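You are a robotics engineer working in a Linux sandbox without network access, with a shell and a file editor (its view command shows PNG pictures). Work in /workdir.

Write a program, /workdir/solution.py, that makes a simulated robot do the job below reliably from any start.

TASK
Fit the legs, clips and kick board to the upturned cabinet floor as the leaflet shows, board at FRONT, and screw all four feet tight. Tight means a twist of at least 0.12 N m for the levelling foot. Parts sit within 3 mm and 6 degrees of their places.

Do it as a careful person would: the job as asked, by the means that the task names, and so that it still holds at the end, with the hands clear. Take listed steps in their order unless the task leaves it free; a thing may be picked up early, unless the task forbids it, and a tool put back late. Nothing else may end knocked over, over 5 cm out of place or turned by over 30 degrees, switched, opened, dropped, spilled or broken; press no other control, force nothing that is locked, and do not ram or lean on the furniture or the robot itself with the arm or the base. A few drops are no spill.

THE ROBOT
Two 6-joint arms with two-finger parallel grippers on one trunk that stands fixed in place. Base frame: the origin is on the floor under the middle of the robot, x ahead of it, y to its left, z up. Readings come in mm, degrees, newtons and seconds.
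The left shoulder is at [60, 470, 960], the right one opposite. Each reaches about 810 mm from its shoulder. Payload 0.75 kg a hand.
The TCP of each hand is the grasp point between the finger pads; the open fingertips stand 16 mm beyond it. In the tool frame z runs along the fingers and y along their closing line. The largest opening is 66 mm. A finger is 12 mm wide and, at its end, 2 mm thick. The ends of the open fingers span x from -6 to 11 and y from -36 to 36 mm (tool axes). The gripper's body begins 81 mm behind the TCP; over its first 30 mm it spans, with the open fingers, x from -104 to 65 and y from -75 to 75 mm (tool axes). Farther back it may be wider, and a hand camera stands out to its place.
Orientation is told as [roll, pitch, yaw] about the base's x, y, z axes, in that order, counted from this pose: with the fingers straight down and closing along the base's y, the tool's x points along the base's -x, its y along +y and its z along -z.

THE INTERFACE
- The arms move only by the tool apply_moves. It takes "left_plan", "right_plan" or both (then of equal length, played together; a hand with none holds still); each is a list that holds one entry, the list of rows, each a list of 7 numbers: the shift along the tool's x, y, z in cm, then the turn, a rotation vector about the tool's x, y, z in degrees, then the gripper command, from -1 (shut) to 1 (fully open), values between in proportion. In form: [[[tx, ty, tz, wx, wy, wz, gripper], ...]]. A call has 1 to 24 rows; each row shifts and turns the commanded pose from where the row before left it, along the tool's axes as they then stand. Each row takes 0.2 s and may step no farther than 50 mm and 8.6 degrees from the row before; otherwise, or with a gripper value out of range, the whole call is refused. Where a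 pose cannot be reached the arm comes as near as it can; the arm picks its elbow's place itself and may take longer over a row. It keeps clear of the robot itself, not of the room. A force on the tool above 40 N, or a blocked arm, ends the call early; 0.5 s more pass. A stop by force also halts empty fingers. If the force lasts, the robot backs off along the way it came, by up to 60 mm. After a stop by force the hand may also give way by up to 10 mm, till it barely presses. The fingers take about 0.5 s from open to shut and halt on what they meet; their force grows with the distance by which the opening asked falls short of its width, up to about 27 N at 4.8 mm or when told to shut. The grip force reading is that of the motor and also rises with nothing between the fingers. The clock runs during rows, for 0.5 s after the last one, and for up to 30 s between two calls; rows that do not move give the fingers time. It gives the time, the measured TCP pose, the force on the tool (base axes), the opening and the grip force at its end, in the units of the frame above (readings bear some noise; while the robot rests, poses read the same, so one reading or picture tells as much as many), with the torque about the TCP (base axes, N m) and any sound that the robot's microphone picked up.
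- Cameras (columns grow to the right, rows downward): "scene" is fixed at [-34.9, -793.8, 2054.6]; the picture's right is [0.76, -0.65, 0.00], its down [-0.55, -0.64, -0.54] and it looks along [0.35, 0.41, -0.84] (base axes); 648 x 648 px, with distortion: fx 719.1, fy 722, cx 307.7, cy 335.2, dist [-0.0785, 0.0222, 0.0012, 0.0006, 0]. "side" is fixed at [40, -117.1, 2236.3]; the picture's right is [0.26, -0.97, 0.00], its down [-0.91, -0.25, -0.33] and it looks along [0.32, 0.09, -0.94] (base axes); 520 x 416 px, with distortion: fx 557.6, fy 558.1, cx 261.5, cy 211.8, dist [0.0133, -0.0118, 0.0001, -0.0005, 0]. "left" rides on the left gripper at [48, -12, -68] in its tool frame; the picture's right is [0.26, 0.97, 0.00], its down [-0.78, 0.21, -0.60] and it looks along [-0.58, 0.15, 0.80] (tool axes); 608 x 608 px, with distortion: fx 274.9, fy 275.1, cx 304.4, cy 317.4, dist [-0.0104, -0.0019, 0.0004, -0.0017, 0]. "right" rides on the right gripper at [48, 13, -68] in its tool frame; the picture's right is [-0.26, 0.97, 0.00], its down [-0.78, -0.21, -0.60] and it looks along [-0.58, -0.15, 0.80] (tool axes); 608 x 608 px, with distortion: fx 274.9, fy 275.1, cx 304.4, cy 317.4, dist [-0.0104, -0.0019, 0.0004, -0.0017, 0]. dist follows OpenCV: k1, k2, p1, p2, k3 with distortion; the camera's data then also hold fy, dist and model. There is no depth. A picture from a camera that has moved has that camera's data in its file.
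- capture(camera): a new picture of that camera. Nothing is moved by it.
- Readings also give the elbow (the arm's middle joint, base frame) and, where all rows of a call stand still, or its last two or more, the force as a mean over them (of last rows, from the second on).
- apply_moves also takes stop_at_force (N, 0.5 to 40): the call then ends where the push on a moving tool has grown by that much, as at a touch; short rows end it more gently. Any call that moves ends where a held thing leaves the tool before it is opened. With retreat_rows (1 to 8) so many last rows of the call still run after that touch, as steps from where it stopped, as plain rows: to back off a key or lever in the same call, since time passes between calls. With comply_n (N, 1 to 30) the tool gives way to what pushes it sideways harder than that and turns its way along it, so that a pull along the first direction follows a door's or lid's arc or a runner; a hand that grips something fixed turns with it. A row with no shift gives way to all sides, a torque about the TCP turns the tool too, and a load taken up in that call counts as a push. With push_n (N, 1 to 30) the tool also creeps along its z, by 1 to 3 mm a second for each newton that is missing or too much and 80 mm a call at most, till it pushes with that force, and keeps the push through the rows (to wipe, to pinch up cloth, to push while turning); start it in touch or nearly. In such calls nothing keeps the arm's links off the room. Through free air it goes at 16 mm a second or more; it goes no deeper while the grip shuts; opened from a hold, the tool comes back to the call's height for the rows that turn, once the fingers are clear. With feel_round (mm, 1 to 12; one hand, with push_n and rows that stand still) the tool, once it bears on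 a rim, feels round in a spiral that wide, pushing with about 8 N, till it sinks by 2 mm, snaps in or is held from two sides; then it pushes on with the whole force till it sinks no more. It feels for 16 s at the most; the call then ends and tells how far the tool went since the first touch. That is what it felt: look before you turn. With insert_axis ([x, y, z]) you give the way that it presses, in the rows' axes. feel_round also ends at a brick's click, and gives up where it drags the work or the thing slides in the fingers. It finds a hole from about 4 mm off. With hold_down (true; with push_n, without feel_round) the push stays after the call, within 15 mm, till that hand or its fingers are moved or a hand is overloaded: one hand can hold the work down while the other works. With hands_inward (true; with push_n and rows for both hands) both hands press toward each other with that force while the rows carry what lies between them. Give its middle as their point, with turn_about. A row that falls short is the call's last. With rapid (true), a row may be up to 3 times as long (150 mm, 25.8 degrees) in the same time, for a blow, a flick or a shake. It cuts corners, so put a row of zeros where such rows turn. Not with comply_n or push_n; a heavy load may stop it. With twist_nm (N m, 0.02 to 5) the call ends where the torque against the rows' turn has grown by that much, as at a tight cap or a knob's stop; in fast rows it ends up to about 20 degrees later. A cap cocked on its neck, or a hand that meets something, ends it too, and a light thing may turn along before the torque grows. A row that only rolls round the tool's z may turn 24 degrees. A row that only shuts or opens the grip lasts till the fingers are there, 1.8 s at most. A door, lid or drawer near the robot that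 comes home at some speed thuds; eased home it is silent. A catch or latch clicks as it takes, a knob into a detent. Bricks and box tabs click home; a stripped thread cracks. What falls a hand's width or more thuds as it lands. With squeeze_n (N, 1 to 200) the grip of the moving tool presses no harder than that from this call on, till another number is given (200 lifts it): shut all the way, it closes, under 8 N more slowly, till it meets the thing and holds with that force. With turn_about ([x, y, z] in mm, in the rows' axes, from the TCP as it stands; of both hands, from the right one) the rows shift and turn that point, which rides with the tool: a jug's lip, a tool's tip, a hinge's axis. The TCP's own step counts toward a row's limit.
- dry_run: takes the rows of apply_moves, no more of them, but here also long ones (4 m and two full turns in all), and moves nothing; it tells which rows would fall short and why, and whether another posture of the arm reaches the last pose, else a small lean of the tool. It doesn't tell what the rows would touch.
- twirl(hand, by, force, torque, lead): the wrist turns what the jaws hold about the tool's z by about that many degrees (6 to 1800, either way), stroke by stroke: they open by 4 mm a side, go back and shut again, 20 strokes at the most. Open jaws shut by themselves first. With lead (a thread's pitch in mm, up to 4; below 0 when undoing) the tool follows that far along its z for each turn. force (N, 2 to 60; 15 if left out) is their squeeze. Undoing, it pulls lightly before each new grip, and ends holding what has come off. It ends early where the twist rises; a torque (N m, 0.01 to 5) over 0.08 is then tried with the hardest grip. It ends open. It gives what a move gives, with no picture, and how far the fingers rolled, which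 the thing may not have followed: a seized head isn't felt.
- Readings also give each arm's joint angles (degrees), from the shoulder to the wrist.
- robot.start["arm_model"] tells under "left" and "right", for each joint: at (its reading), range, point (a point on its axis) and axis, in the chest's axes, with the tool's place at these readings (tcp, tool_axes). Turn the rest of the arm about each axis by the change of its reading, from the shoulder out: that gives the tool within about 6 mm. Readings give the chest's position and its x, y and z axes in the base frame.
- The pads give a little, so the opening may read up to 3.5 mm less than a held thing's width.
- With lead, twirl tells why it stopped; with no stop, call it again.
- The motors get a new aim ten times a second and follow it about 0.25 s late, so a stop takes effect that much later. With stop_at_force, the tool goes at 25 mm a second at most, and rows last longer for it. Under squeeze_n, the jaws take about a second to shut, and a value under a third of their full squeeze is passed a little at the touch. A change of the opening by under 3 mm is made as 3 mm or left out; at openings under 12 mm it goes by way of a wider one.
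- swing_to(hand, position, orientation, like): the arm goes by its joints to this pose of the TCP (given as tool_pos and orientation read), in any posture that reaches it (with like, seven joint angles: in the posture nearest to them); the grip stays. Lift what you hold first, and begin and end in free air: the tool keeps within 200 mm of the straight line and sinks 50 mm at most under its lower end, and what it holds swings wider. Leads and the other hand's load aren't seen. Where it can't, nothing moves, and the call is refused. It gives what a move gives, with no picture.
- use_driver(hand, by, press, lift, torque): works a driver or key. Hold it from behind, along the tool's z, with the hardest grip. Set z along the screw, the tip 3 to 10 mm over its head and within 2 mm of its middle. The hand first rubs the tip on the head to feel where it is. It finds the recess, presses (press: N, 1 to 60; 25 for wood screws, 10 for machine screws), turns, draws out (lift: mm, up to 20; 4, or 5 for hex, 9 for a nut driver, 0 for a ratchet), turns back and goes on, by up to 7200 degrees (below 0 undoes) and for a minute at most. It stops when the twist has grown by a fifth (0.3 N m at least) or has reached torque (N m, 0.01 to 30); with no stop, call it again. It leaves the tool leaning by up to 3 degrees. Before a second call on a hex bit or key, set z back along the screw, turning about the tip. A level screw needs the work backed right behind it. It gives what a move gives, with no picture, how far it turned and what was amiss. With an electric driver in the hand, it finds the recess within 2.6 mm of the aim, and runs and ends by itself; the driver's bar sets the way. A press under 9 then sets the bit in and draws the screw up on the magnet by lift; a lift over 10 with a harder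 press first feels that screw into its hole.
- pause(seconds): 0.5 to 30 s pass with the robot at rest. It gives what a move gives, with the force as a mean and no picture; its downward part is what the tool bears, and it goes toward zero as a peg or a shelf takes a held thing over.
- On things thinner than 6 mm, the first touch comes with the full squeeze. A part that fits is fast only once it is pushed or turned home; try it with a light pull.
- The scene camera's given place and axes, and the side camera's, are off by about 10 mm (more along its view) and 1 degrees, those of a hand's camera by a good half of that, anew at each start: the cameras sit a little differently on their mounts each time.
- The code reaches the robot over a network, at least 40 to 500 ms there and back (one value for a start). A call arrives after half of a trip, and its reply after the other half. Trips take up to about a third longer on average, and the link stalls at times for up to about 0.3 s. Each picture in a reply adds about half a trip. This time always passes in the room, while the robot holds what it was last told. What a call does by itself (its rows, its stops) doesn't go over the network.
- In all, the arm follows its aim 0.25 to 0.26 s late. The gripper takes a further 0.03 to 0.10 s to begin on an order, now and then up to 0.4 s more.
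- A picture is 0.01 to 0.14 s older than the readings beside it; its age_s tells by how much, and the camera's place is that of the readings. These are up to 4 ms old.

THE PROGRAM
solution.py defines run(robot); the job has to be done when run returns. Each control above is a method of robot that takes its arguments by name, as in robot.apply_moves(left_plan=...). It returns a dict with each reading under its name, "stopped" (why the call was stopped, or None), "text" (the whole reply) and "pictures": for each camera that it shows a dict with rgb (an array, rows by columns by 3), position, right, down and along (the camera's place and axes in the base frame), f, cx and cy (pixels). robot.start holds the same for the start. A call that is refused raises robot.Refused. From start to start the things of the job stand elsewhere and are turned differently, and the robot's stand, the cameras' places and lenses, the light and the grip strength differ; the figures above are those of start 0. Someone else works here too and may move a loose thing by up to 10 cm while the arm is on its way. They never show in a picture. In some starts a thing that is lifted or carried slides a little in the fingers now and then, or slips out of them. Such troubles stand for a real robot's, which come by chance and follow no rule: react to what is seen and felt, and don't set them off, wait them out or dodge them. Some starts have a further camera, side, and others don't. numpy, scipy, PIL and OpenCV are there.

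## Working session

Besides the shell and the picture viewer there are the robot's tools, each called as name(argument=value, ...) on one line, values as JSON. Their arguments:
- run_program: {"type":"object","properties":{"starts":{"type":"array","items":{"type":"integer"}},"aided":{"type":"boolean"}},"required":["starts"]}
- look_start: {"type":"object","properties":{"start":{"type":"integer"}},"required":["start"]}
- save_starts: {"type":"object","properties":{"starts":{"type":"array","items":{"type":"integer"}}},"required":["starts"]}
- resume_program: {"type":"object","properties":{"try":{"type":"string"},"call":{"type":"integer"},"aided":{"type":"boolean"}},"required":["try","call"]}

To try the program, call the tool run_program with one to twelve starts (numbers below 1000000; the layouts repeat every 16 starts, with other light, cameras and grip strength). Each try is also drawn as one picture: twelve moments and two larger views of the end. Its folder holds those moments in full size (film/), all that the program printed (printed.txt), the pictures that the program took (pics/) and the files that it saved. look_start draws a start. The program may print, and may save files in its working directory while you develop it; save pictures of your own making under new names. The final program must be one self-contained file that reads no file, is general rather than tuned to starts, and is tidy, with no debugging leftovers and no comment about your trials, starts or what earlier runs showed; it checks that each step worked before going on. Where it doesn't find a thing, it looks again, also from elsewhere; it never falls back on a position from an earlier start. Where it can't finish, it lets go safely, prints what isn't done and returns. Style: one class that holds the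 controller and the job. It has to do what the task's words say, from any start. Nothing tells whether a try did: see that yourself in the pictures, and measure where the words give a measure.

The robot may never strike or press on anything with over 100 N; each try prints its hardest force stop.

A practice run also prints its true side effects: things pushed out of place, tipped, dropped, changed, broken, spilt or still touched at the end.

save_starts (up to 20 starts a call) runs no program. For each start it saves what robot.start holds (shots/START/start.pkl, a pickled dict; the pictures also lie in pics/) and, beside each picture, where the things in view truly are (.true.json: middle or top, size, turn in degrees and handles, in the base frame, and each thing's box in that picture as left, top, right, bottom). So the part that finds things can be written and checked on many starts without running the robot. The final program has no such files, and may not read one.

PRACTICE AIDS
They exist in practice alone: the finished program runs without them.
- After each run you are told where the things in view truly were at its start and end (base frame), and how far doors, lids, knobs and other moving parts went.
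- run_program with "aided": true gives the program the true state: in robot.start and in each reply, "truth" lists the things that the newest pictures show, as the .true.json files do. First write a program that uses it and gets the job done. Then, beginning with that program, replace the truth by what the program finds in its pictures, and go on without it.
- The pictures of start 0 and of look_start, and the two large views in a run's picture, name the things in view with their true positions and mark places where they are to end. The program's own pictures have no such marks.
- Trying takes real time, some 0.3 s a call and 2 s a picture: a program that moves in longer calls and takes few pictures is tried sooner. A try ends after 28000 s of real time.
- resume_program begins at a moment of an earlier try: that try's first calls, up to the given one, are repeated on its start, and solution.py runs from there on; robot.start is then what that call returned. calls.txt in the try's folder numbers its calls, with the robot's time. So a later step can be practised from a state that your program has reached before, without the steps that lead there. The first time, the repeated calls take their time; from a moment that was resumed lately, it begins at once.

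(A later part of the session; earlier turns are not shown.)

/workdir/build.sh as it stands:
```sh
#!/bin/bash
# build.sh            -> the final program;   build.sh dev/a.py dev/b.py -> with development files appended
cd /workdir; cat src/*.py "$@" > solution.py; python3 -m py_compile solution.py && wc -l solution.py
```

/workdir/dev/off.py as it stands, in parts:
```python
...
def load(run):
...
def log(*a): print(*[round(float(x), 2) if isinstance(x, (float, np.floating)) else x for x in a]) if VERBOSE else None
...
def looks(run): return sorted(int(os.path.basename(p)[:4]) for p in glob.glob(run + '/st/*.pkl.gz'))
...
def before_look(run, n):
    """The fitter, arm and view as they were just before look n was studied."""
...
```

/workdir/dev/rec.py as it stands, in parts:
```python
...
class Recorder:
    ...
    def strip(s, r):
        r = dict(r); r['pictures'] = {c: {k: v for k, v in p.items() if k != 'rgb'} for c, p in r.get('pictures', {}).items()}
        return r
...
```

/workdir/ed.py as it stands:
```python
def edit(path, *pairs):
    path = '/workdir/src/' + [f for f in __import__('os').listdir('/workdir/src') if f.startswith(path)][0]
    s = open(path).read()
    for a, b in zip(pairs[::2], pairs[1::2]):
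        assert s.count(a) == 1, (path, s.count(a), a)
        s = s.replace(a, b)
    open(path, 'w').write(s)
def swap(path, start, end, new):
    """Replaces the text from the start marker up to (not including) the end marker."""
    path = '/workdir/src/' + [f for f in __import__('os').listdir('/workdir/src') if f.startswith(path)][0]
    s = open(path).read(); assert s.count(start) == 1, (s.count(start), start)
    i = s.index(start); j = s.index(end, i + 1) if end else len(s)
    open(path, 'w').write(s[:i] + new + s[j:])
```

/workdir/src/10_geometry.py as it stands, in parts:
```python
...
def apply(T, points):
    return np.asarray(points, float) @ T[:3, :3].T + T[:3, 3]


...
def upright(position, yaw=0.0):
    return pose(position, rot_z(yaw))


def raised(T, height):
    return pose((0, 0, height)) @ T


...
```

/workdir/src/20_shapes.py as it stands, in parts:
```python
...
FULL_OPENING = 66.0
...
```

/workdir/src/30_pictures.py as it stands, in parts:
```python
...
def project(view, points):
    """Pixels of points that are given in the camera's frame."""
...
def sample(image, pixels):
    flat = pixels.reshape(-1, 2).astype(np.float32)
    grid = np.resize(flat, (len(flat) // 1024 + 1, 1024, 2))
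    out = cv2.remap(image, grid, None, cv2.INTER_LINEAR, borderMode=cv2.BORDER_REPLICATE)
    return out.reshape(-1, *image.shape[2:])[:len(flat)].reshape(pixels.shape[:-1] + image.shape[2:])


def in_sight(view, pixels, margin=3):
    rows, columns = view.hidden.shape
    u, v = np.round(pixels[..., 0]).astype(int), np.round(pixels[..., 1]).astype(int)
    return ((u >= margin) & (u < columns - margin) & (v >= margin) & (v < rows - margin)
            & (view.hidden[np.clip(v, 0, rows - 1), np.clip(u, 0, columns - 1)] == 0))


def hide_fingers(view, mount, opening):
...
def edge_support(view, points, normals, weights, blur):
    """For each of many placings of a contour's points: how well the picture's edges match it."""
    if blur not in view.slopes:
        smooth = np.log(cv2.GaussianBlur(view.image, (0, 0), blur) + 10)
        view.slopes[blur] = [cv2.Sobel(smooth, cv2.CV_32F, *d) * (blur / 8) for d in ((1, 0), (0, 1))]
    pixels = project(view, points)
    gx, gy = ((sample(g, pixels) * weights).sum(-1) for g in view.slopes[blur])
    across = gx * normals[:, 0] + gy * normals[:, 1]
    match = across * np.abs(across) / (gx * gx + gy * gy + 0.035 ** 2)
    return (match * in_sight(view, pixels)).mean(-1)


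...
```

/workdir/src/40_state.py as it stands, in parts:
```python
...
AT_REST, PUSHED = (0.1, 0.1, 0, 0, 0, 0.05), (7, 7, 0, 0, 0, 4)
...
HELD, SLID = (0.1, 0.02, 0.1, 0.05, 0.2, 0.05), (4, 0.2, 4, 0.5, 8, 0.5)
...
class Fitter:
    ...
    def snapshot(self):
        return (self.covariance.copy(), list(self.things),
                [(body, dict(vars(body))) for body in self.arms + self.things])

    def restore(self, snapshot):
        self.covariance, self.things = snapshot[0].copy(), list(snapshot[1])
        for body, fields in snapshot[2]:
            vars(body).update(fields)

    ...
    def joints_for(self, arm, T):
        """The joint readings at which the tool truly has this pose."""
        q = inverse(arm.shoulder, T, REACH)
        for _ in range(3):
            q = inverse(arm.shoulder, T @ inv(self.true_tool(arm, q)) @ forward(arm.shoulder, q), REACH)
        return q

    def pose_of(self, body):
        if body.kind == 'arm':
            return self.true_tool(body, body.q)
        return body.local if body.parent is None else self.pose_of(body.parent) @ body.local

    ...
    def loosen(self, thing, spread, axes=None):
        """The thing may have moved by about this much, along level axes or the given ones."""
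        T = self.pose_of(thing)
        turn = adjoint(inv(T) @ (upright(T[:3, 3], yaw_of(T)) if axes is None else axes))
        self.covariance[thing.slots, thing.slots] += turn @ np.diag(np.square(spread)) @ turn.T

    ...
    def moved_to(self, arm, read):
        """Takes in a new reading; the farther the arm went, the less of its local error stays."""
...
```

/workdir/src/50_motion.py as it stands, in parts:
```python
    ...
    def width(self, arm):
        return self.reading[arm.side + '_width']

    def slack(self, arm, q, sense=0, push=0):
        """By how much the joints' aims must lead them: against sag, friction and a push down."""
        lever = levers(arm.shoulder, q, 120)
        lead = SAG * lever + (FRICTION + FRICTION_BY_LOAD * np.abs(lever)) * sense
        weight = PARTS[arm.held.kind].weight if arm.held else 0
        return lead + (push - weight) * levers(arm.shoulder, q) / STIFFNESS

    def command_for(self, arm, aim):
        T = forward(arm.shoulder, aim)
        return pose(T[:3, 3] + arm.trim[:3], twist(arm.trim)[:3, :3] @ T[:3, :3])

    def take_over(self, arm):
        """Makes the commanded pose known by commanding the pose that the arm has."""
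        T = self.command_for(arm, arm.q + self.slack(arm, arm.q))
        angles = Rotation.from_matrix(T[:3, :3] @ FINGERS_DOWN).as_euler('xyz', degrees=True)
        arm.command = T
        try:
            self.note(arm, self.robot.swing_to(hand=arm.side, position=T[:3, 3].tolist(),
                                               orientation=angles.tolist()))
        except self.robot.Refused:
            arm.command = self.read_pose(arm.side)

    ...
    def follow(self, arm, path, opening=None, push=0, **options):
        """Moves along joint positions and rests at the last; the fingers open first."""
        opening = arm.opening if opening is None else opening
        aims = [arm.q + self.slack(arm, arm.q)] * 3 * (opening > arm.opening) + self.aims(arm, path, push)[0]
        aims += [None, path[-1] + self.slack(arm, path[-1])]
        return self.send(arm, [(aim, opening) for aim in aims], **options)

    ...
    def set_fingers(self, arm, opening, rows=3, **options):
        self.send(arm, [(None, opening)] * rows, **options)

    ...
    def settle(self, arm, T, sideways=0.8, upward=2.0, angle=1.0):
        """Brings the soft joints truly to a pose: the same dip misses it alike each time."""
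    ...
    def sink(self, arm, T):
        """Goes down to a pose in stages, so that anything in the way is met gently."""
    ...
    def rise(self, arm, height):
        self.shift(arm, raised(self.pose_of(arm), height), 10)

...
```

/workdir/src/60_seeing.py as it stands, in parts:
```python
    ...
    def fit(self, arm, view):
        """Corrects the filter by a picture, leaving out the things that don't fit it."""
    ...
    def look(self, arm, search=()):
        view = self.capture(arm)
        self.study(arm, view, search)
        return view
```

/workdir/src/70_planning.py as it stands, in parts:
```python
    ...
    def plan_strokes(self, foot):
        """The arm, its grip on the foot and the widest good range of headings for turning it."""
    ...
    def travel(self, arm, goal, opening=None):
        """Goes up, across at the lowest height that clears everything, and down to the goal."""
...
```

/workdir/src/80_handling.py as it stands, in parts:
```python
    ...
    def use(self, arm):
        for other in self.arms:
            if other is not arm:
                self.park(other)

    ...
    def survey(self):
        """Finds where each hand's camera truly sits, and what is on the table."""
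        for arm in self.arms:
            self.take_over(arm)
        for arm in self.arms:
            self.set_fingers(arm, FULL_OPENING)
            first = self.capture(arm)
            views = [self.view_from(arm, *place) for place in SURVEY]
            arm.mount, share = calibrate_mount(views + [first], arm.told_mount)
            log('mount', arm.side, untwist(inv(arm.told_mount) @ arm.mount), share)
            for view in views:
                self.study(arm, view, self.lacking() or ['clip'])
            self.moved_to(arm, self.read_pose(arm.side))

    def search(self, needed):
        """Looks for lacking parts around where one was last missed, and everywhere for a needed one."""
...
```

View /workdir/v/a.png

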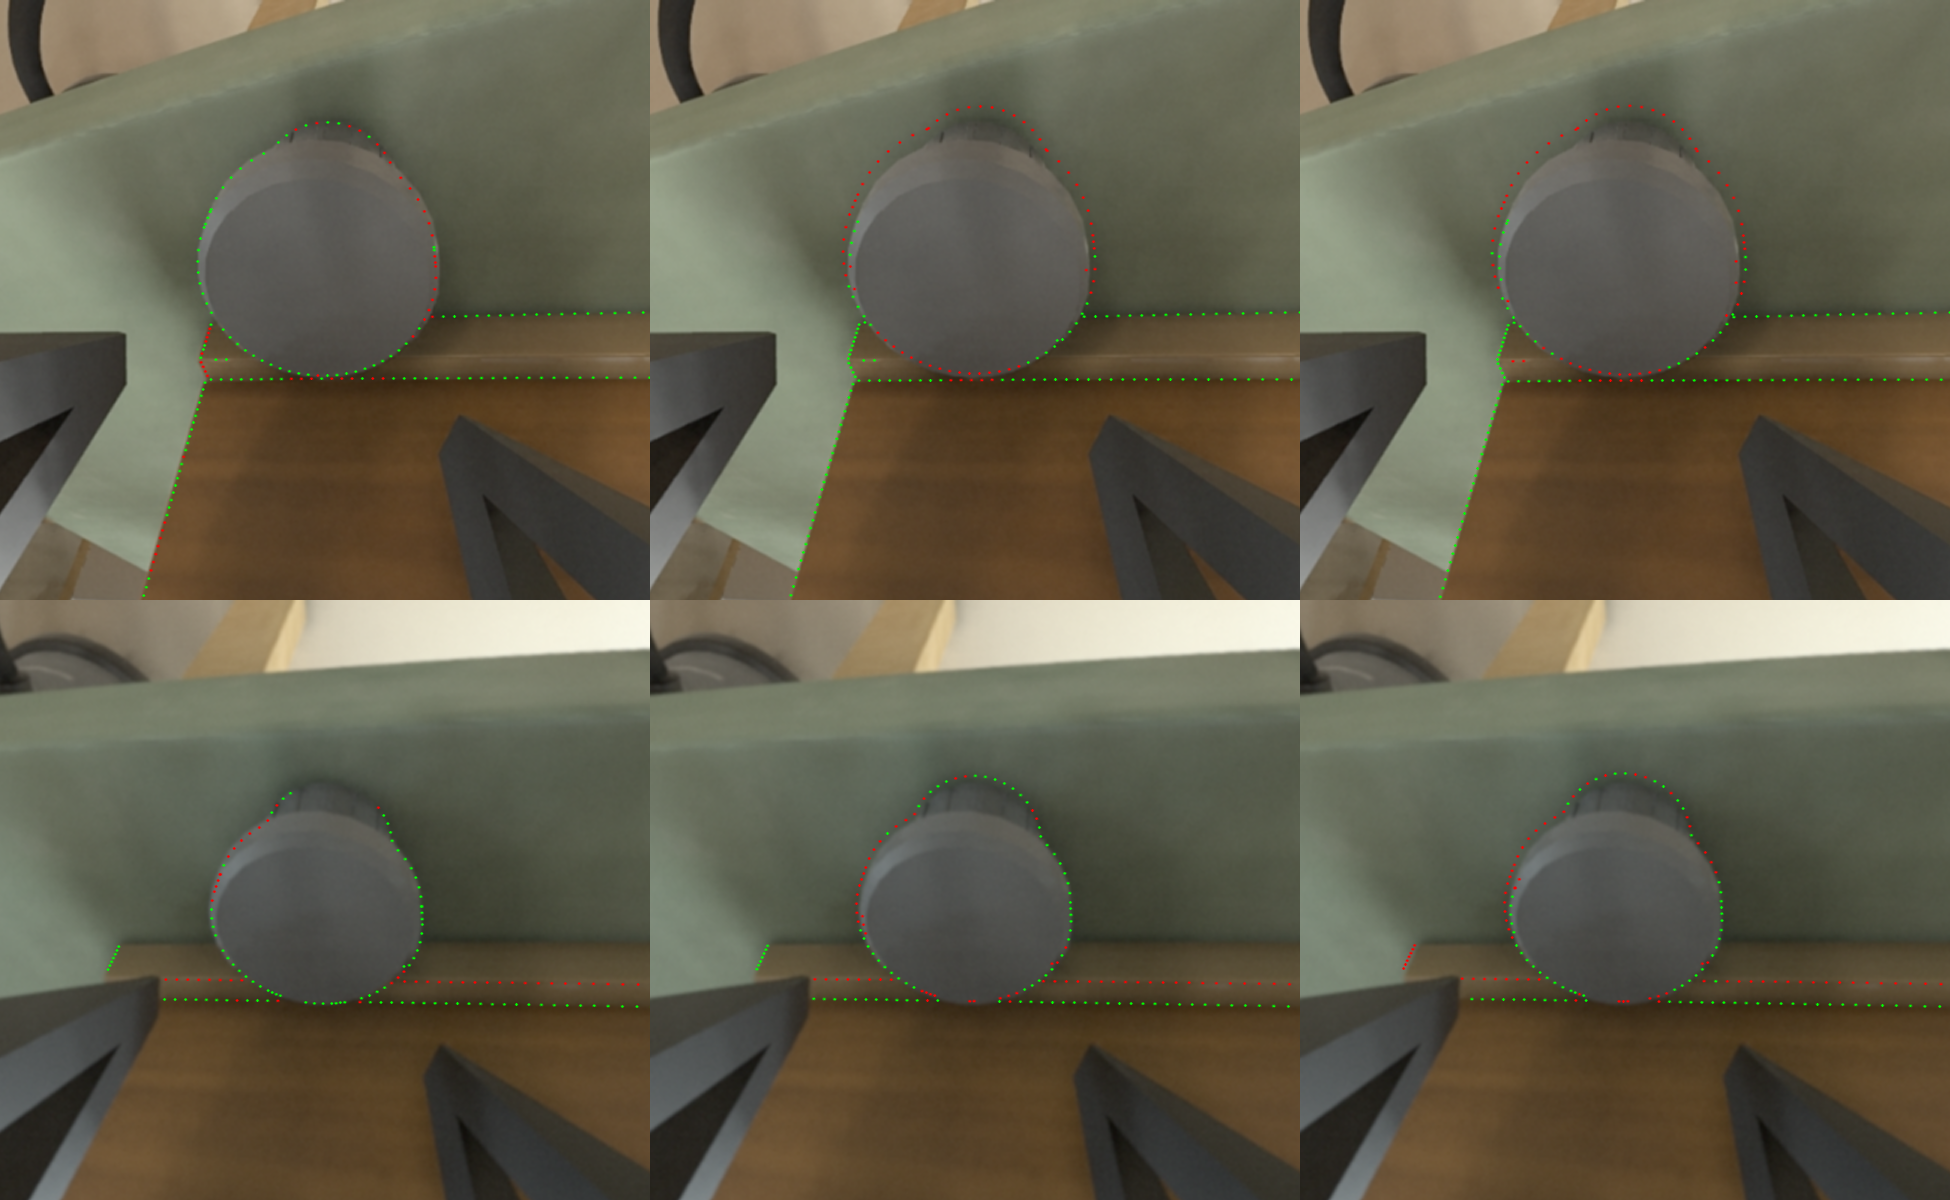

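```bash
cd /workdir && cat par.sh; cat > dev/b5.py <<'E'
"""Replays the fit of recorded looks under variants of the coarse search."""
exec(open('/workdir/dev/off.py').read())
import copy
base = edge_support
def either(view, points, normals, weights, blur):
    if blur not in view.slopes:
        smooth = np.log(cv2.GaussianBlur(view.image, (0, 0), blur) + 10)
        view.slopes[blur] = [cv2.Sobel(smooth, cv2.CV_32F, *d) * (blur / 8) for d in ((1, 0), (0, 1))]
    pixels = project(view, points)
    hues = weights - weights.mean(1, keepdims=True)
    slopes = [sample(g, pixels) for g in view.slopes[blur]]
    matches = []
    for w in (weights, np.where(np.abs(hues).sum(1, keepdims=True) > 0.01, hues, weights)):
        gx, gy = ((g * w).sum(-1) for g in slopes)
        across = gx * normals[:, 0] + gy * normals[:, 1]
        matches.append(across * np.abs(across) / (gx * gx + gy * gy + 0.035 ** 2))
    return (np.maximum(*matches) * in_sight(view, pixels)).mean(-1)
def hue_more(view, points, normals, weights, blur):
    hues = weights - weights.mean(1, keepdims=True)
    return base(view, points, normals, np.where(np.abs(hues).sum(1, keepdims=True) > 0.01, hues + 0.35 * (weights - hues), weights), blur)
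run = f'runs/020_start{sys.argv[1]}'
rows = []
prev = None
for n in looks(run):
    f, arm, view = before_look(run, n)
    if not f.things or view.search and n < 60: continue
    far = prev is None or np.linalg.norm(prev[:3, 3] - view.read[:3, 3]) > 60
    prev = view.read
    if not far: continue
    f.moved_to(arm, view.read); hide_fingers(view, arm.mount, view.opening)
    for t in f.things:
        if not t.fitted: f.loosen(t, *((HELD, f.pose_of(arm)) if t is arm.held else (AT_REST,)))
    before = f.snapshot(); res = []
    for variant in (base, either, hue_more):
        edge_support = variant
        f.restore(before); f.fit(arm, view)
        res.append([(t.kind, t.share, t.points) for t in f.things])
    rows.append((run, n, res))
pickle.dump(rows, open(f'/tmp/b5_{sys.argv[1]}.pkl', 'wb'))
E
time ./par.sh dev/b5.py 44 52 43 45 48 51 53 42
```

```text
#!/bin/bash
export OMP_NUM_THREADS=1 OPENBLAS_NUM_THREADS=1
s=$1; shift; a=(); b=(); i=0; for x in "$@"; do if (( i++ % 2 )); then b+=($x); else a+=($x); fi; done
python3 $s "${a[@]}" > /tmp/a.txt 2>&1 & python3 $s "${b[@]}" > /tmp/b.txt 2>&1; wait; cat /tmp/a.txt /tmp/b.txt
real	2m18.319s
user	4m8.084s
sys	0m1.980s
```

```bash
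cd /workdir && cat > dev/b5s.py <<'E'
import glob, pickle, numpy as np, collections
rows = [r for p in sorted(glob.glob('/tmp/b5_*.pkl')) for r in pickle.load(open(p, 'rb'))]
print(len(rows))
stat = collections.defaultdict(list)
for run, n, res in rows:
    for i, items in enumerate(zip(*res)):
        if max(p for _, _, p in items) >= 30:
            s = [sh if p else np.nan for _, sh, p in items]
            stat[items[0][0]].append(s)
            if np.nanmax(s) - np.nanmin(s) > 0.2: print(run[-2:], n, items[0][0], i, [(round(sh, 2), p) for _, sh, p in items])
for k, v in stat.items():
    v = np.array(v); print(k, len(v), np.nanmean(v, 0).round(3), (v < 0.56).sum(0))
E
python3 dev/b5s.py | sed 's/np.float64//g'; export OMP_NUM_THREADS=1 OPENBLAS_NUM_THREADS=1; (for k in 43 48 53; do python3 dev/b5.py $k; done) & (for k in 45 51 42; do python3 dev/b5.py $k; done); wait;  python3 dev/b5s.py | sed 's/np.float64//g'
```

```text
82
44 525 foot 11 [((0.13), 83), ((0.91), 74), ((0.23), 88)]
44 546 panel 0 [((1.0), 36), ((0.97), 37), ((0.78), 37)]
44 546 board 1 [((0.98), 100), ((0.98), 101), ((0.75), 101)]
44 546 foot 11 [((0.56), 39), ((0.56), 39), ((0.83), 23)]
44 546 foot 12 [((0.75), 80), ((0.83), 78), ((0.41), 81)]
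52 584 foot 11 [((0.18), 94), ((0.84), 79), ((0.31), 83)]
52 584 foot 12 [((0.78), 65), ((0.76), 63), ((0.22), 63)]
52 589 foot 10 [((0.97), 118), ((0.5), 105), ((0.52), 105)]
52 593 foot 11 [((0.38), 50), ((0.59), 63), ((0.22), 45)]
52 593 foot 12 [((0.4), 85), ((0.8), 80), ((0.26), 84)]
panel 68 [0.915 0.912 0.91 ] [3 3 3]
board 51 [0.879 0.879 0.878] [3 3 3]
leg 94 [0.861 0.86  0.859] [2 2 2]
foot 138 [0.827 0.842 0.819] [6 2 9]
rest 34 [0.822 0.828 0.828] [1 1 1]
clip 47 [0.925 0.926 0.924] [0 0 0]
283
43 203 leg 8 [((0.59), 32), ((0.9), 21), ((0.95), 21)]
44 525 foot 11 [((0.13), 83), ((0.91), 74), ((0.23), 88)]
44 546 panel 0 [((1.0), 36), ((0.97), 37), ((0.78), 37)]
44 546 board 1 [((0.98), 100), ((0.98), 101), ((0.75), 101)]
44 546 foot 11 [((0.56), 39), ((0.56), 39), ((0.83), 23)]
44 546 foot 12 [((0.75), 80), ((0.83), 78), ((0.41), 81)]
45 130 foot 11 [((0.86), 42), ((0.95), 43), ((0.69), 42)]
52 584 foot 11 [((0.18), 94), ((0.84), 79), ((0.31), 83)]
52 584 foot 12 [((0.78), 65), ((0.76), 63), ((0.22), 63)]
52 589 foot 10 [((0.97), 118), ((0.5), 105), ((0.52), 105)]
52 593 foot 11 [((0.38), 50), ((0.59), 63), ((0.22), 45)]
52 593 foot 12 [((0.4), 85), ((0.8), 80), ((0.26), 84)]
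leg 334 [0.85  0.851 0.852] [6 6 5]
panel 236 [0.936 0.934 0.932] [3 3 3]
board 148 [0.884 0.884 0.883] [5 5 5]
foot 436 [0.835 0.841 0.833] [14 10 18]
rest 119 [0.818 0.818 0.817] [7 7 7]
clip 170 [0.923 0.923 0.922] [2 2 2]
```

```bash
cd /workdir && cat > /tmp/e.py <<'E'
from ed import *
edit('30', '''    """For each of many placings of a contour's points: how well the picture's edges match it."""
''', '''    """For each of many placings of a contour's points: how well the picture's edges match it, in
    lightness and hue together or in hue alone."""
''', '''    pixels = project(view, points)
    gx, gy = ((sample(g, pixels) * weights).sum(-1) for g in view.slopes[blur])
''', '''    pixels, hues = project(view, points), weights - weights.mean(1, keepdims=True)
    either = np.array([weights, np.where(np.abs(hues).sum(1, keepdims=True) > 0.01, hues, weights)])
    gx, gy = ((sample(g, pixels) * either[:, None]).sum(-1) for g in view.slopes[blur])
''', "    return (match * in_sight(view, pixels)).mean(-1)", "    return (match.max(0) * in_sight(view, pixels)).mean(-1)")
E
PYTHONPATH=/workdir python3 /tmp/e.py; cat > dev/lifts.py <<'E'
import sys, re, pickle, numpy as np
np.set_printoptions(precision=1, suppress=True, linewidth=220)
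for run in sys.argv[1:]:
    L = None
    for l in open(run + '/debug.txt'):
        if 'strokes' in l: head = l.strip()
        m = re.search(r'^\[(\d+)\]\s+stroke (\S+) \[([^\]]*)\]', l)
        if m and float(m[3].split()[1]) > 5.7:
            L = L or pickle.load(open(run + '/log.pkl', 'rb')); n = int(m[1]); side = head.split()[2]
            print(run[-2:], head, '|', l.strip()[:60])
            k = n
            while 'squeeze_n' not in L[k]['args']: k -= 1
            for j in range(k - 1, n + 1):
                r = L[j].get('reply', {})
                if side + '_tool_pos' in r: print('      ', j, L[j]['name'][:5], r[side + '_tool_pos'], np.delete(r[side + '_joint angles'], 2), (r.get('stopped') or '')[:18], len(L[j]['args'].get(side + '_plan', [[]])[0]))
E
python3 dev/lifts.py runs/020_start*
```

```text
42 [320] strokes left 7.2 20 100 tilt 35.0 | [391]    stroke 2.4 [ 1.56 15.69  1.2 ] 51.0 [-17.9, 16.1, -
       389 apply [620.6, 157.1, 875.1] [ 38.3  54.8  44.3 -34.1  65.4  68.3]  5
       390 apply [621.0, 157.9, 878.1] [ 37.7  52.5  48.2 -33.3  61.8  66.5] stopped in row 3 ( 24
       391 swing [622.7, 157.3, 885.4] [ 37.8  52.6  46.7 -33.4  62.9  66.1]  0
47 [440] strokes left 6.3 20 110 tilt 30.0 | [498]    stroke 2.29 [1.92 9.64 1.05] 50.2 [-8.8, 8.4, 1.3] 
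       495 apply [568.8, 108.5, 869.7] [ 43.   51.5  49.3 -26.9  65.2  73. ]  7
       496 apply [569.2, 107.8, 870.8] [ 43.   51.5  49.1 -26.9  65.1  73.1]  5
       497 apply [569.3, 108.8, 876.2] [ 42.6  49.3  52.2 -26.3  62.4  71.5] stopped in row 3 ( 24
       498 swing [570.3, 108.2, 879.2] [ 42.6  49.5  51.4 -26.3  62.9  71.1]  0
47 [440] strokes left 6.3 20 110 tilt 30.0 | [505]    stroke 2.94 [2.11 7.26 1.41] 50.2 [10.3, -9.9, 2.4]
       502 apply [568.9, 107.7, 868.4] [ 43.   51.4  49.7 -26.8  64.5  73.2]  7
       503 apply [569.1, 107.5, 869.9] [ 43.   51.4  49.5 -27.   64.7  73.4]  5
       504 apply [569.2, 108.8, 875.7] [ 42.6  48.9  53.2 -26.4  61.4  71.3] stopped in row 3 ( 14
       505 swing [570.3, 108.2, 876.8] [ 42.5  49.   52.9 -26.4  61.4  71.1]  0
47 [532] strokes right 7.54 80 90 tilt 35.0 | [613]    stroke 2.94 [1.55 6.04 1.01] 48.4 [-8.6, -5.2, -2.4
       610 apply [596.3, -95.8, 860.6] [ 27.2  56.9  42.1  29.8  62.2 -60.8]  11
       611 apply [597.4, -95.2, 862.3] [ 27.2  56.9  41.9  29.8  62.1 -60.8]  5
       612 apply [596.1, -95.0, 867.5] [ 27.8  54.2  46.2  28.7  58.5 -58.4] stopped in row 3 ( 14
       613 swing [596.2, -94.9, 867.5] [ 27.8  54.2  46.2  28.8  58.5 -58.5]  0
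50 [389] strokes left 9.53 0 70 tilt 45.0 | [470]    stroke 3.17 [0.98 7.23 1.17] 50.3 [9.9, -9.3, -0.2]
       467 apply [631.3, 90.8, 870.4] [ 40.8  54.3  50.2 -38.5  44.3  60.2]  7
       468 apply [629.6, 90.8, 869.0] [ 40.9  54.3  50.3 -38.3  44.5  60.1]  5
       469 apply [630.7, 91.5, 876.1] [ 40.   52.1  53.2 -36.1  40.9  56.6] stopped in row 3 ( 14
       470 swing [631.3, 90.9, 876.5] [ 40.   52.2  53.1 -36.2  40.7  56.7]  0
50 [503] strokes right 7.81 80 90 tilt 40.0 | [580]    stroke 28.23 [0.85 5.82 0.82] 50.7 [-18.2, -9.0, -2
       578 apply [615.8, -123.6, 871.3] [ 22.3  55.9  44.7  38.7  61.4 -71.5]  5
       579 apply [613.2, -125.1, 869.4] [ 27.5  44.9  65.9  25.9  35.4 -40.8] stopped in row 9 ( 24
       580 swing [615.1, -123.6, 873.6] [ 27.5  44.9  65.2  25.9  35.5 -40.6]  0
50 [503] strokes right 7.81 80 90 tilt 40.0 | [587]    stroke 5.47 [3.81 6.09 1.19] 50.3 [15.4, 5.8, 0.9] 
       584 apply [615.5, -123.2, 869.4] [ 22.4  56.3  44.3  38.6  61.6 -70.9]  8
       585 apply [615.9, -123.1, 870.2] [ 22.3  56.3  44.2  38.6  61.6 -70.9]  5
       586 apply [614.9, -121.7, 873.2] [ 23.4  52.3  51.4  37.6  54.5 -67.7] stopped in row 3 ( 14
       587 swing [615.7, -120.3, 875.9] [ 23.5  52.3  51.   37.8  54.6 -67.6]  0
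52 [349] strokes left 7.7 10 90 tilt 40.0 | [439]    stroke 21.81 [0.65 5.79 1.29] 50.3 [12.1, -9.7, -0.
       436 apply [606.6, 103.1, 869.2] [ 42.3  53.9  48.5 -35.6  55.7  68.8]  6
       437 apply [606.9, 102.8, 870.0] [ 42.3  53.8  48.5 -35.7  55.8  68.9]  5
       438 apply [606.1, 106.1, 873.5] [ 38.2  44.9  65.6 -27.1  34.4  46.5] stopped in row 8 ( 14
       439 swing [607.3, 105.7, 875.6] [ 38.2  44.9  65.3 -27.4  34.3  46.9]  0
52 [474] strokes right 7.88 80 90 tilt 40.0 | [522]    stroke 89.89 [1.45 6.06 0.3 ] 51.1 [-19.2, -16.6, -
       521 apply [617.1, -110.1, 880.6] [ 23.3  55.6  44.4  39.9  59.4 -71.6]  5
       522 apply [613.4, -105.7, 877.2] [ 41.6  54.4  45.9 -34.6  57.1  64. ]  16
52 [474] strokes right 7.88 80 90 tilt 40.0 | [577]    stroke 7.34 [1.4  9.95 1.23] 50.3 [14.2, 6.7, -0.6]
       574 apply [615.8, -110.2, 876.3] [ 23.4  55.4  45.5  39.9  58.5 -71.6]  7
       575 apply [617.1, -109.4, 880.3] [ 23.4  55.4  44.9  39.8  58.8 -71.5]  5
       576 apply [616.2, -109.4, 884.6] [ 24.7  50.6  53.4  38.3  50.1 -66.2] stopped in row 3 ( 14
       577 swing [616.2, -109.3, 884.6] [ 24.7  50.6  53.3  38.4  50.2 -66.5]  0
53 [375] strokes right 11.29 70 70 tilt 50.0 | [477]    stroke 8.2 [0.42 8.83 0.79] 50.0 [9.4, 4.6, -0.6] [
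       474 apply [634.3, -62.9, 868.4] [ 26.6  62.1  37.2  43.5  50.7 -64.4]  11
       475 apply [635.3, -62.8, 871.6] [ 26.6  62.2  36.5  43.4  51.  -64.1]  5
       476 apply [633.7, -62.7, 875.0] [ 28.5  56.   47.9  41.   40.  -58.8] stopped in row 4 ( 14
       477 swing [633.6, -63.2, 875.6] [ 28.4  56.   47.9  41.1  40.2 -58.8]  0
```

```bash
cd /workdir && cat > /tmp/e.py <<'E'
from ed import *
edit('50', '''    def take_over(self, arm):
        """Makes the commanded pose known by commanding the pose that the arm has."""
        T = self.command_for(arm, arm.q + self.slack(arm, arm.q))
''', '''    def take_over(self, arm, push=0):
        """Makes the commanded pose known by commanding the pose that the arm has."""
        T = self.command_for(arm, arm.q + self.slack(arm, arm.q, push=push))
''', "                self.take_over(arm)\n", "                self.take_over(arm, 4 if 'torque grew' in stopped else 0)\n")
E
PYTHONPATH=/workdir python3 /tmp/e.py; ls runs/020_start53/cp_*; cat dev/rec.py; python3 - <<'E'
import pickle, glob, collections
c = collections.Counter()
for r in glob.glob('/workdir/runs/020_start*'):
    for e in pickle.load(open(r + '/log.pkl', 'rb')):
        for k, v in e.get('reply', {}).items():
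            if 'sound' in k or 'hear' in k or 'micro' in k: c[(k, str(v)[:80])] += 1
print(c.most_common(20))
E
```

```text
runs/020_start53/cp_0026_surveyed.pkl
runs/020_start53/cp_0041_held_rear_left_leg.pkl
runs/020_start53/cp_0053_rear_left_leg.pkl
runs/020_start53/cp_0068_held_rear_right_leg.pkl
runs/020_start53/cp_0081_rear_right_leg.pkl
runs/020_start53/cp_0094_held_front_left_leg.pkl
runs/020_start53/cp_0105_front_left_leg.pkl
runs/020_start53/cp_0116_held_front_right_leg.pkl
runs/020_start53/cp_0131_front_right_leg.pkl
runs/020_start53/cp_0143_held_front_right_clip.pkl
runs/020_start53/cp_0168_front_right_clip.pkl
runs/020_start53/cp_0178_held_front_left_clip.pkl
runs/020_start53/cp_0199_front_left_clip.pkl
runs/020_start53/cp_0211_held_front_board.pkl
runs/020_start53/cp_0234_front_board.pkl
runs/020_start53/cp_0270_held_rear_left_foot.pkl
runs/020_start53/cp_0280_rear_left_foot.pkl
runs/020_start53/cp_0350_tight_rear_left_foot.pkl
runs/020_start53/cp_0362_held_rear_right_foot.pkl
runs/020_start53/cp_0375_rear_right_foot.pkl
runs/020_start53/cp_0480_tight_rear_right_foot.pkl
runs/020_start53/cp_0491_held_front_left_foot.pkl
runs/020_start53/cp_0507_front_left_foot.pkl
runs/020_start53/cp_0573_tight_front_left_foot.pkl
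runs/020_start53/cp_0586_held_front_right_foot.pkl
runs/020_start53/cp_0599_front_right_foot.pkl
runs/020_start53/cp_0660_tight_front_right_foot.pkl


# ======================================================================== development only
import pickle, time, traceback, sys, os
np.set_printoptions(precision=2, suppress=True, linewidth=200)


class Recorder:
    """Passes calls on to the robot and keeps the replies (without pixels)."""
    def __init__(s, robot):
        s.r = robot; s.Refused = robot.Refused; s.start = robot.start; s.n = 0
        s.log = [dict(name='start', args={}, reply=s.strip(robot.start))]
        s.truth = robot.start.get('truth')
    def strip(s, r):
        r = dict(r); r['pictures'] = {c: {k: v for k, v in p.items() if k != 'rgb'} for c, p in r.get('pictures', {}).items()}
        return r
    def __getattr__(s, name):
        def call(**k):
            s.n += 1
            try: r = getattr(s.r, name)(**k)
            except s.Refused as e:
                log('!! refused', name, e); s.log.append(dict(name=name, args=k, refused=str(e))); raise
            s.log.append(dict(name=name, args=k, reply=s.strip(r)))
            if r.get('truth'): s.truth = r['truth']
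            if r.get('stopped'): log('!! stopped:', r['stopped'])
            for key in r:
                if 'reach' in key or 'sound' in key or 'heard' in key: log('!!', key, r[key])
            return r
        return call
    def save(s): pickle.dump(s.log, open('log.pkl', 'wb'))
[]
```

```bash
cd /workdir && python3 - <<'E'
import pickle, glob, collections, re
c = collections.Counter(); keys = collections.Counter()
for r in glob.glob('/workdir/runs/020_start*'):
    for e in pickle.load(open(r + '/log.pkl', 'rb')):
        keys.update(e.get('reply', {}).keys())
        for m in re.findall(r'.*(?:thud|crack|click|sound|heard).*', e.get('reply', {}).get('text', '')): c[(r[-2:], m[:100])] += 1
print(c.most_common(20)); print(keys)
E
cat > dev/undo.py <<'E'

# ---- development: how firmly does a tightened foot hold?
def work(self):
    for step in [s for s in self.steps if s.kind == 'foot'][::-1][:3]:
        foot, plan = step.thing, self.plan_strokes(step.thing)
        arm, axis = plan.arm, step.place[:2, 3]
        def tool(turned):
            return upright(apply(self.pose_of(self.panel), (*axis, foot.local[2, 3])), plan.first - turned) @ plan.grip
        def stroke(start, end, pace):
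            return [self.joints_for(arm, tool(a)) for a in np.linspace(start, end, int(abs(end - start) / pace) + 2)[1:]]
        def tell(name):
            self.look(arm); p = self.pose_of(foot)[:2, 3]
            t = min((t for t in R.truth if 'foot' in t['name']), key=lambda t: np.linalg.norm(np.array(t['centre'][:2]) - p))
            print(step.name, name, t['centre'], t['yaw'], [t['yaw'] for t in R.truth if 'floor' in t['name'] or 'panel' in t['name']])
        self.use(arm); self.travel(arm, raised(tool(45), 30), FULL_OPENING); self.look(arm)
        self.sink(arm, raised(tool(45), 3)); tell('before')
        for squeeze in (1, 2, 3, 4, 6, 8, 11):
            self.settle(arm, tool(45), 1.5, 1.8, 3)
            self.set_fingers(arm, 0, 12, squeeze_n=squeeze)
            w, g = self.width(arm), self.reading[arm.side + '_grasp_force']
            self.follow(arm, stroke(45, 15, 4), push=1.5)
            tq = self.reading[arm.side + '_ft_torque']
            self.follow(arm, stroke(15, 45, 8), FULL_OPENING)
            tell(f'squeeze {squeeze} width {w} grip {g} torque {tq}')
        self.rise(arm, 40)
Fitter.work = work
E
./build.sh dev/rec.py dev/wrap.py dev/undo.py; echo /workdir/runs/020_start53/cp_0660_tight_front_right_foot.pkl > resume.txt; grep -n "^ *66[01]" runs/020_start53/calls.txt | cut -c1-120
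```

```text
[]
Counter({'stopped': 8415, 'text': 8415, 'truth': 8415, 'pictures': 8415, 'time': 6584, 'left_tool_pos': 6584, 'left_orientation': 6584, 'left_force': 6584, 'left_ft_torque': 6584, 'left_width': 6584, 'left_grasp_force': 6584, 'left_joint angles': 6584, 'left_elbow': 6584, 'right_tool_pos': 6584, 'right_orientation': 6584, 'right_force': 6584, 'right_ft_torque': 6584, 'right_width': 6584, 'right_grasp_force': 6584, 'right_joint angles': 6584, 'right_elbow': 6584, 'chest position': 6584, 'chest axes': 6584, "right joints allow a turn about the tool's z of": 3524, "left joints allow a turn about the tool's z of": 2931, 'taken': 1831, 'left_mean force': 1355, 'right_mean force': 1355, 'stops so far': 1239, 'stopped in row 3 (left hand)': 16, 'arm_model': 12, 'stopped in row 3 (right hand)': 12, 'stopped in row 4 (right hand)': 11, 'stopped in row 4 (left hand)': 7, 'stopped in row 9 (right hand)': 6, 'stopped in row 5 (left hand)': 6, 'stopped in row 8 (left hand)': 4, 'stopped in row 8 (right hand)': 3, 'stopped in row 7 (left hand)': 3, 'stopped in row 10 (left hand)': 3, 'stopped in row 11 (right hand)': 2, 'stopped in row 9 (left hand)': 2, 'stopped in row 12 (left hand)': 2, 'stopped in row 12 (right hand)': 2, 'stopped in row 6 (right hand)': 2, 'stopped in row 24 (left hand)': 2, 'stopped in row 15 (left hand)': 2, 'stopped in row 19 (right hand)': 1, 'stopped in row 16 (left hand)': 1, 'stopped in row 6 (left hand)': 1, 'stopped in row 15 (right hand)': 1, 'stopped in row 5 (right hand)': 1, 'stopped in row 10 (right hand)': 1, 'stopped in row 11 (left hand)': 1, 'stopped in row 7 (right hand)': 1})
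2106 solution.py
660:660 1690.7 s apply_moves
661:661 1693.6 s apply_moves
```

resume_program(try="020_start53", call=660, aided=true)

```text
start 53: the program ran to its end; ended at 2039 s after 140 calls; force stops 0; side effects: none; picture: runs/021_start53/film.png
truly, at the start (base frame, mm): cabinet floor panel middle [540.0, 33.0, 769.0], turned -85.0 degrees; cabinet leg middle [384.0, -166.0, 793.0], turned -113.0 degrees; cabinet leg middle [396.0, -256.0, 793.0], turned -75.0 degrees; cabinet leg middle [467.0, -170.0, 793.0], turned -87.0 degrees; cabinet leg middle [469.0, -263.0, 793.0], turned -98.0 degrees; kick board clip middle [471.0, 380.0, 757.0], turned -117.0 degrees; kick board clip middle [613.0, 385.0, 757.0], turned -114.0 degrees; oak kick board middle [557.0, 268.0, 804.0], turned -179.0 degrees; levelling foot middle [597.0, -181.0, 768.0], turned -87.0 degrees; levelling foot middle [542.0, -254.0, 768.0], turned -88.0 degrees; levelling foot middle [674.0, -170.0, 768.0], turned -105.0 degrees; levelling foot middle [617.0, -253.0, 768.0], turned -99.0 degrees; board rest middle [557.0, 275.0, 763.0], turned -179.0 degrees; bearing ring middle [430.0, 475.0, 754.0], turned -90.0 degrees
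truly, at the end (base frame, mm): cabinet floor panel middle [539.0, 34.0, 769.0], turned -85.0 degrees; cabinet leg middle [618.0, 146.0, 815.0], turned -85.0 degrees; cabinet leg middle [636.0, -64.0, 815.0], turned -84.0 degrees; cabinet leg middle [473.0, 134.0, 815.0], turned 6.0 degrees; cabinet leg middle [490.0, -75.0, 815.0], turned -85.0 degrees; kick board clip middle [461.0, 133.0, 799.0], turned -85.0 degrees; kick board clip middle [479.0, -76.0, 799.0], turned -86.0 degrees; oak kick board middle [436.0, 26.0, 814.0], turned -85.0 degrees; levelling foot middle [473.0, 134.0, 851.0], turned 4.0 degrees; levelling foot middle [618.0, 146.0, 850.0], turned -112.0 degrees; levelling foot middle [490.0, -75.0, 851.0], turned -12.0 degrees; levelling foot middle [636.0, -64.0, 851.0], turned -22.0 degrees; plinth leaflet middle [836.0, 54.0, 883.0], turned -92.0 degrees; bearing ring middle [430.0, 475.0, 754.0], turned -90.0 degrees; bearing ring middle [430.0, 560.0, 754.0], turned -90.0 degrees; cartridge nut middle [520.0, 475.0, 759.0], turned -90.0 degrees
0 [-85.0]
front right foot squeeze 1 width 51.4 grip 2.2 torque [0.25, -0.27, -0.06] [490.0, -75.0, 850.0] -110.0 [-85.0]
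front right foot squeeze 2 width 51.8 grip 1.5 torque [-0.04, 0.15, -0.03] [490.0, -75.0, 850.0] -108.0 [-85.0]
front right foot squeeze 3 width 51.4 grip 2.7 torque [0.05, 0.01, -0.12] [490.0, -75.0, 850.0] -109.0 [-85.0]
front right foot squeeze 4 width 51.4 grip 3.2 torque [-0.11, 0.24, -0.19] [490.0, -75.0, 850.0] -99.0 [-85.0]
front right foot squeeze 6 width 50.4 grip 4.4 torque [0.14, -0.33, -0.1] [490.0, -75.0, 851.0] -71.0 [-85.0]
front right foot squeeze 8 width 50.4 grip 6.7 torque [-0.11, -0.03, 0.0] [490.0, -75.0, 851.0] -41.0 [-85.0]
front right foot squeeze 11 width 50.8 grip 10.1 torque [-0.18, 0.16, 0.01] [490.0, -75.0, 851.0] -12.0 [-85.0]
front left foot before [473.0, 134.0, 850.0] -82.0 [-85.0]
front left foot squeeze 1 width 48.6 grip 1.6 torque [0.14, -0.01, -0.08] [473.0, 134.0, 850.0] -82.0 [-85.0]
front left foot squeeze 2 width 50.4 grip 2.4 torque [0.17, 0.3, -0.01] [473.0, 134.0, 850.0] -82.0 [-85.0]
front left foot squeeze 3 width 50.8 grip 1.8 torque [0.15, 0.25, -0.04] [473.0, 134.0, 850.0] -81.0 [-85.0]
front left foot squeeze 4 width 50.4 grip 2.7 torque [0.11, 0.2, 0.03] [473.0, 134.0, 850.0] -79.0 [-85.0]
front left foot squeeze 6 width 50.8 grip 4.6 torque [0.28, 0.17, -0.02] [473.0, 134.0, 850.0] -55.0 [-85.0]
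front left foot squeeze 8 width 50.0 grip 8.1 torque [-0.29, -0.41, -0.08] [473.0, 134.0, 851.0] -26.0 [-85.0]
front left foot squeeze 11 width 50.8 grip 10.0 torque [-0.18, -0.2, -0.04] [473.0, 134.0, 851.0] 4.0 [-85.0]
rear right foot before [636.0, -63.0, 850.0] -115.0 [-85.0]
rear right foot squeeze 1 width 51.4 grip 2.2 torque [-0.12, 0.23, 0.16] [636.0, -64.0, 850.0] -110.0 [-85.0]
rear right foot squeeze 2 width 51.1 grip 2.4 torque [-0.1, 0.05, 0.01] [636.0, -64.0, 850.0] -110.0 [-85.0]
rear right foot squeeze 3 width 51.4 grip 2.4 torque [0.06, 0.08, -0.03] [636.0, -64.0, 850.0] -110.0 [-85.0]
rear right foot squeeze 4 width 51.4 grip 3.0 torque [0.03, -0.31, -0.39] [636.0, -64.0, 850.0] -108.0 [-85.0]
rear right foot squeeze 6 width 50.8 grip 5.2 torque [0.09, 0.05, -0.02] [636.0, -64.0, 850.0] -80.0 [-85.0]
rear right foot squeeze 8 width 50.4 grip 8.1 torque [0.11, -0.13, -0.2] [636.0, -64.0, 851.0] -51.0 [-85.0]
rear right foot squeeze 11 width 50.0 grip 10.1 torque [-0.12, 0.12, 0.1] [636.0, -64.0, 851.0] -22.0 [-85.0]
calls 800 time 2039.0 undone ['front right foot'] failures 0
```

```bash
cd /workdir && python3 - <<'E'
s = open('dev/undo.py').read()
s = s.replace("[::-1][:3]", "[::-1][:2]")
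s = s.replace("for squeeze in (1, 2, 3, 4, 6, 8, 11):", "for squeeze in ((11, 1, 2, 3, -8, -8, -8, -8, -8, -8, 3, 4, 5, 6) if 'right' in step.name else (-14, -14, 3, 4, 5, 6, 7, 8)):")
s = s.replace("squeeze_n=squeeze", "squeeze_n=abs(squeeze)")
s = s.replace("self.follow(arm, stroke(45, 15, 4), push=1.5)", "end = 15 if squeeze > 0 else 75; self.follow(arm, stroke(45, end, 4), push=1.5)").replace("stroke(15, 45, 8)", "stroke(end, 45, 8)")
s = s.replace(" torque {tq}", " tz {tq[2]}")
open('dev/undo.py', 'w').write(s)
E
./build.sh dev/rec.py dev/wrap.py dev/undo.py
```

```text
2106 solution.py
```

resume_program(try="020_start53", call=660, aided=true)

```text
start 53: the program ran to its end; ended at 2028 s after 133 calls; force stops 0; side effects: none; picture: runs/022_start53/film.png
truly, at the start (base frame, mm): cabinet floor panel middle [540.0, 33.0, 769.0], turned -85.0 degrees; cabinet leg middle [384.0, -166.0, 793.0], turned -113.0 degrees; cabinet leg middle [396.0, -256.0, 793.0], turned -75.0 degrees; cabinet leg middle [467.0, -170.0, 793.0], turned -87.0 degrees; cabinet leg middle [469.0, -263.0, 793.0], turned -98.0 degrees; kick board clip middle [471.0, 380.0, 757.0], turned -117.0 degrees; kick board clip middle [613.0, 385.0, 757.0], turned -114.0 degrees; oak kick board middle [557.0, 268.0, 804.0], turned -179.0 degrees; levelling foot middle [597.0, -181.0, 768.0], turned -87.0 degrees; levelling foot middle [542.0, -254.0, 768.0], turned -88.0 degrees; levelling foot middle [674.0, -170.0, 768.0], turned -105.0 degrees; levelling foot middle [617.0, -253.0, 768.0], turned -99.0 degrees; board rest middle [557.0, 275.0, 763.0], turned -179.0 degrees; bearing ring middle [430.0, 475.0, 754.0], turned -90.0 degrees
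truly, at the end (base frame, mm): cabinet floor panel middle [539.0, 34.0, 769.0], turned -85.0 degrees; cabinet leg middle [618.0, 146.0, 815.0], turned -85.0 degrees; cabinet leg middle [636.0, -64.0, 815.0], turned -86.0 degrees; cabinet leg middle [473.0, 134.0, 815.0], turned 5.0 degrees; cabinet leg middle [490.0, -75.0, 815.0], turned -84.0 degrees; kick board clip middle [462.0, 133.0, 799.0], turned -86.0 degrees; kick board clip middle [479.0, -76.0, 799.0], turned -85.0 degrees; oak kick board middle [435.0, 26.0, 814.0], turned -85.0 degrees; levelling foot middle [473.0, 134.0, 851.0], turned 58.0 degrees; levelling foot middle [618.0, 146.0, 850.0], turned -112.0 degrees; levelling foot middle [490.0, -75.0, 851.0], turned -43.0 degrees; levelling foot middle [636.0, -64.0, 850.0], turned -115.0 degrees; board rest middle [557.0, 275.0, 763.0], turned -179.0 degrees; plinth leaflet middle [836.0, 54.0, 883.0], turned -92.0 degrees; cartridge nut middle [520.0, 475.0, 759.0], turned -90.0 degrees; bearing ring middle [430.0, 475.0, 754.0], turned -90.0 degrees
front right foot before [490.0, -75.0, 850.0] -110.0 [-85.0]
front right foot squeeze 11 width 50.8 grip 9.4 tz -0.08 [490.0, -76.0, 850.0] -82.0 [-85.0]
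front right foot squeeze 1 width 51.4 grip 2.2 tz -0.08 [490.0, -76.0, 851.0] -59.0 [-85.0]
front right foot squeeze 2 width 51.4 grip 3.4 tz 0.01 [490.0, -76.0, 851.0] -38.0 [-85.0]
front right foot squeeze 3 width 51.4 grip 2.9 tz -0.1 [490.0, -76.0, 851.0] -18.0 [-85.0]
front right foot squeeze -8 width 50.8 grip 6.6 tz 0.1 [490.0, -75.0, 851.0] -47.0 [-85.0]
front right foot squeeze -8 width 50.0 grip 7.8 tz 0.03 [490.0, -75.0, 850.0] -77.0 [-85.0]
front right foot squeeze -8 width 50.4 grip 6.5 tz 0.19 [490.0, -75.0, 850.0] -102.0 [-85.0]
front right foot squeeze -8 width 50.4 grip 8.0 tz 0.17 [490.0, -75.0, 850.0] -112.0 [-85.0]
front right foot squeeze -8 width 51.1 grip 7.3 tz 0.27 [490.0, -75.0, 850.0] -112.0 [-85.0]
front right foot squeeze -8 width 51.1 grip 6.8 tz 0.23 [490.0, -75.0, 850.0] -112.0 [-85.0]
front right foot squeeze 3 width 51.4 grip 3.3 tz -0.06 [490.0, -76.0, 850.0] -109.0 [-85.0]
front right foot squeeze 4 width 51.1 grip 4.9 tz -0.22 [490.0, -75.0, 850.0] -101.0 [-85.0]
front right foot squeeze 5 width 50.4 grip 5.1 tz 0.0 [490.0, -75.0, 850.0] -73.0 [-85.0]
front right foot squeeze 6 width 50.4 grip 5.4 tz -0.1 [490.0, -75.0, 851.0] -43.0 [-85.0]
front left foot before [473.0, 134.0, 850.0] -82.0 [-85.0]
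front left foot squeeze -14 width 50.0 grip 12.1 tz 0.35 [473.0, 134.0, 850.0] -84.0 [-85.0]
front left foot squeeze -14 width 50.0 grip 12.5 tz 0.42 [473.0, 134.0, 850.0] -84.0 [-85.0]
front left foot squeeze 3 width 50.4 grip 2.1 tz -0.21 [473.0, 134.0, 850.0] -82.0 [-85.0]
front left foot squeeze 4 width 50.4 grip 5.2 tz -0.09 [473.0, 134.0, 850.0] -58.0 [-85.0]
front left foot squeeze 5 width 50.8 grip 3.8 tz 0.0 [473.0, 134.0, 851.0] -28.0 [-85.0]
front left foot squeeze 6 width 50.4 grip 5.1 tz -0.08 [473.0, 134.0, 851.0] 0.0 [-85.0]
front left foot squeeze 7 width 50.8 grip 5.5 tz -0.06 [473.0, 134.0, 851.0] 30.0 [-85.0]
front left foot squeeze 8 width 50.8 grip 7.1 tz -0.05 [473.0, 134.0, 851.0] 58.0 [-85.0]
calls 793 time 2028.3 undone ['front right foot'] failures 0
```

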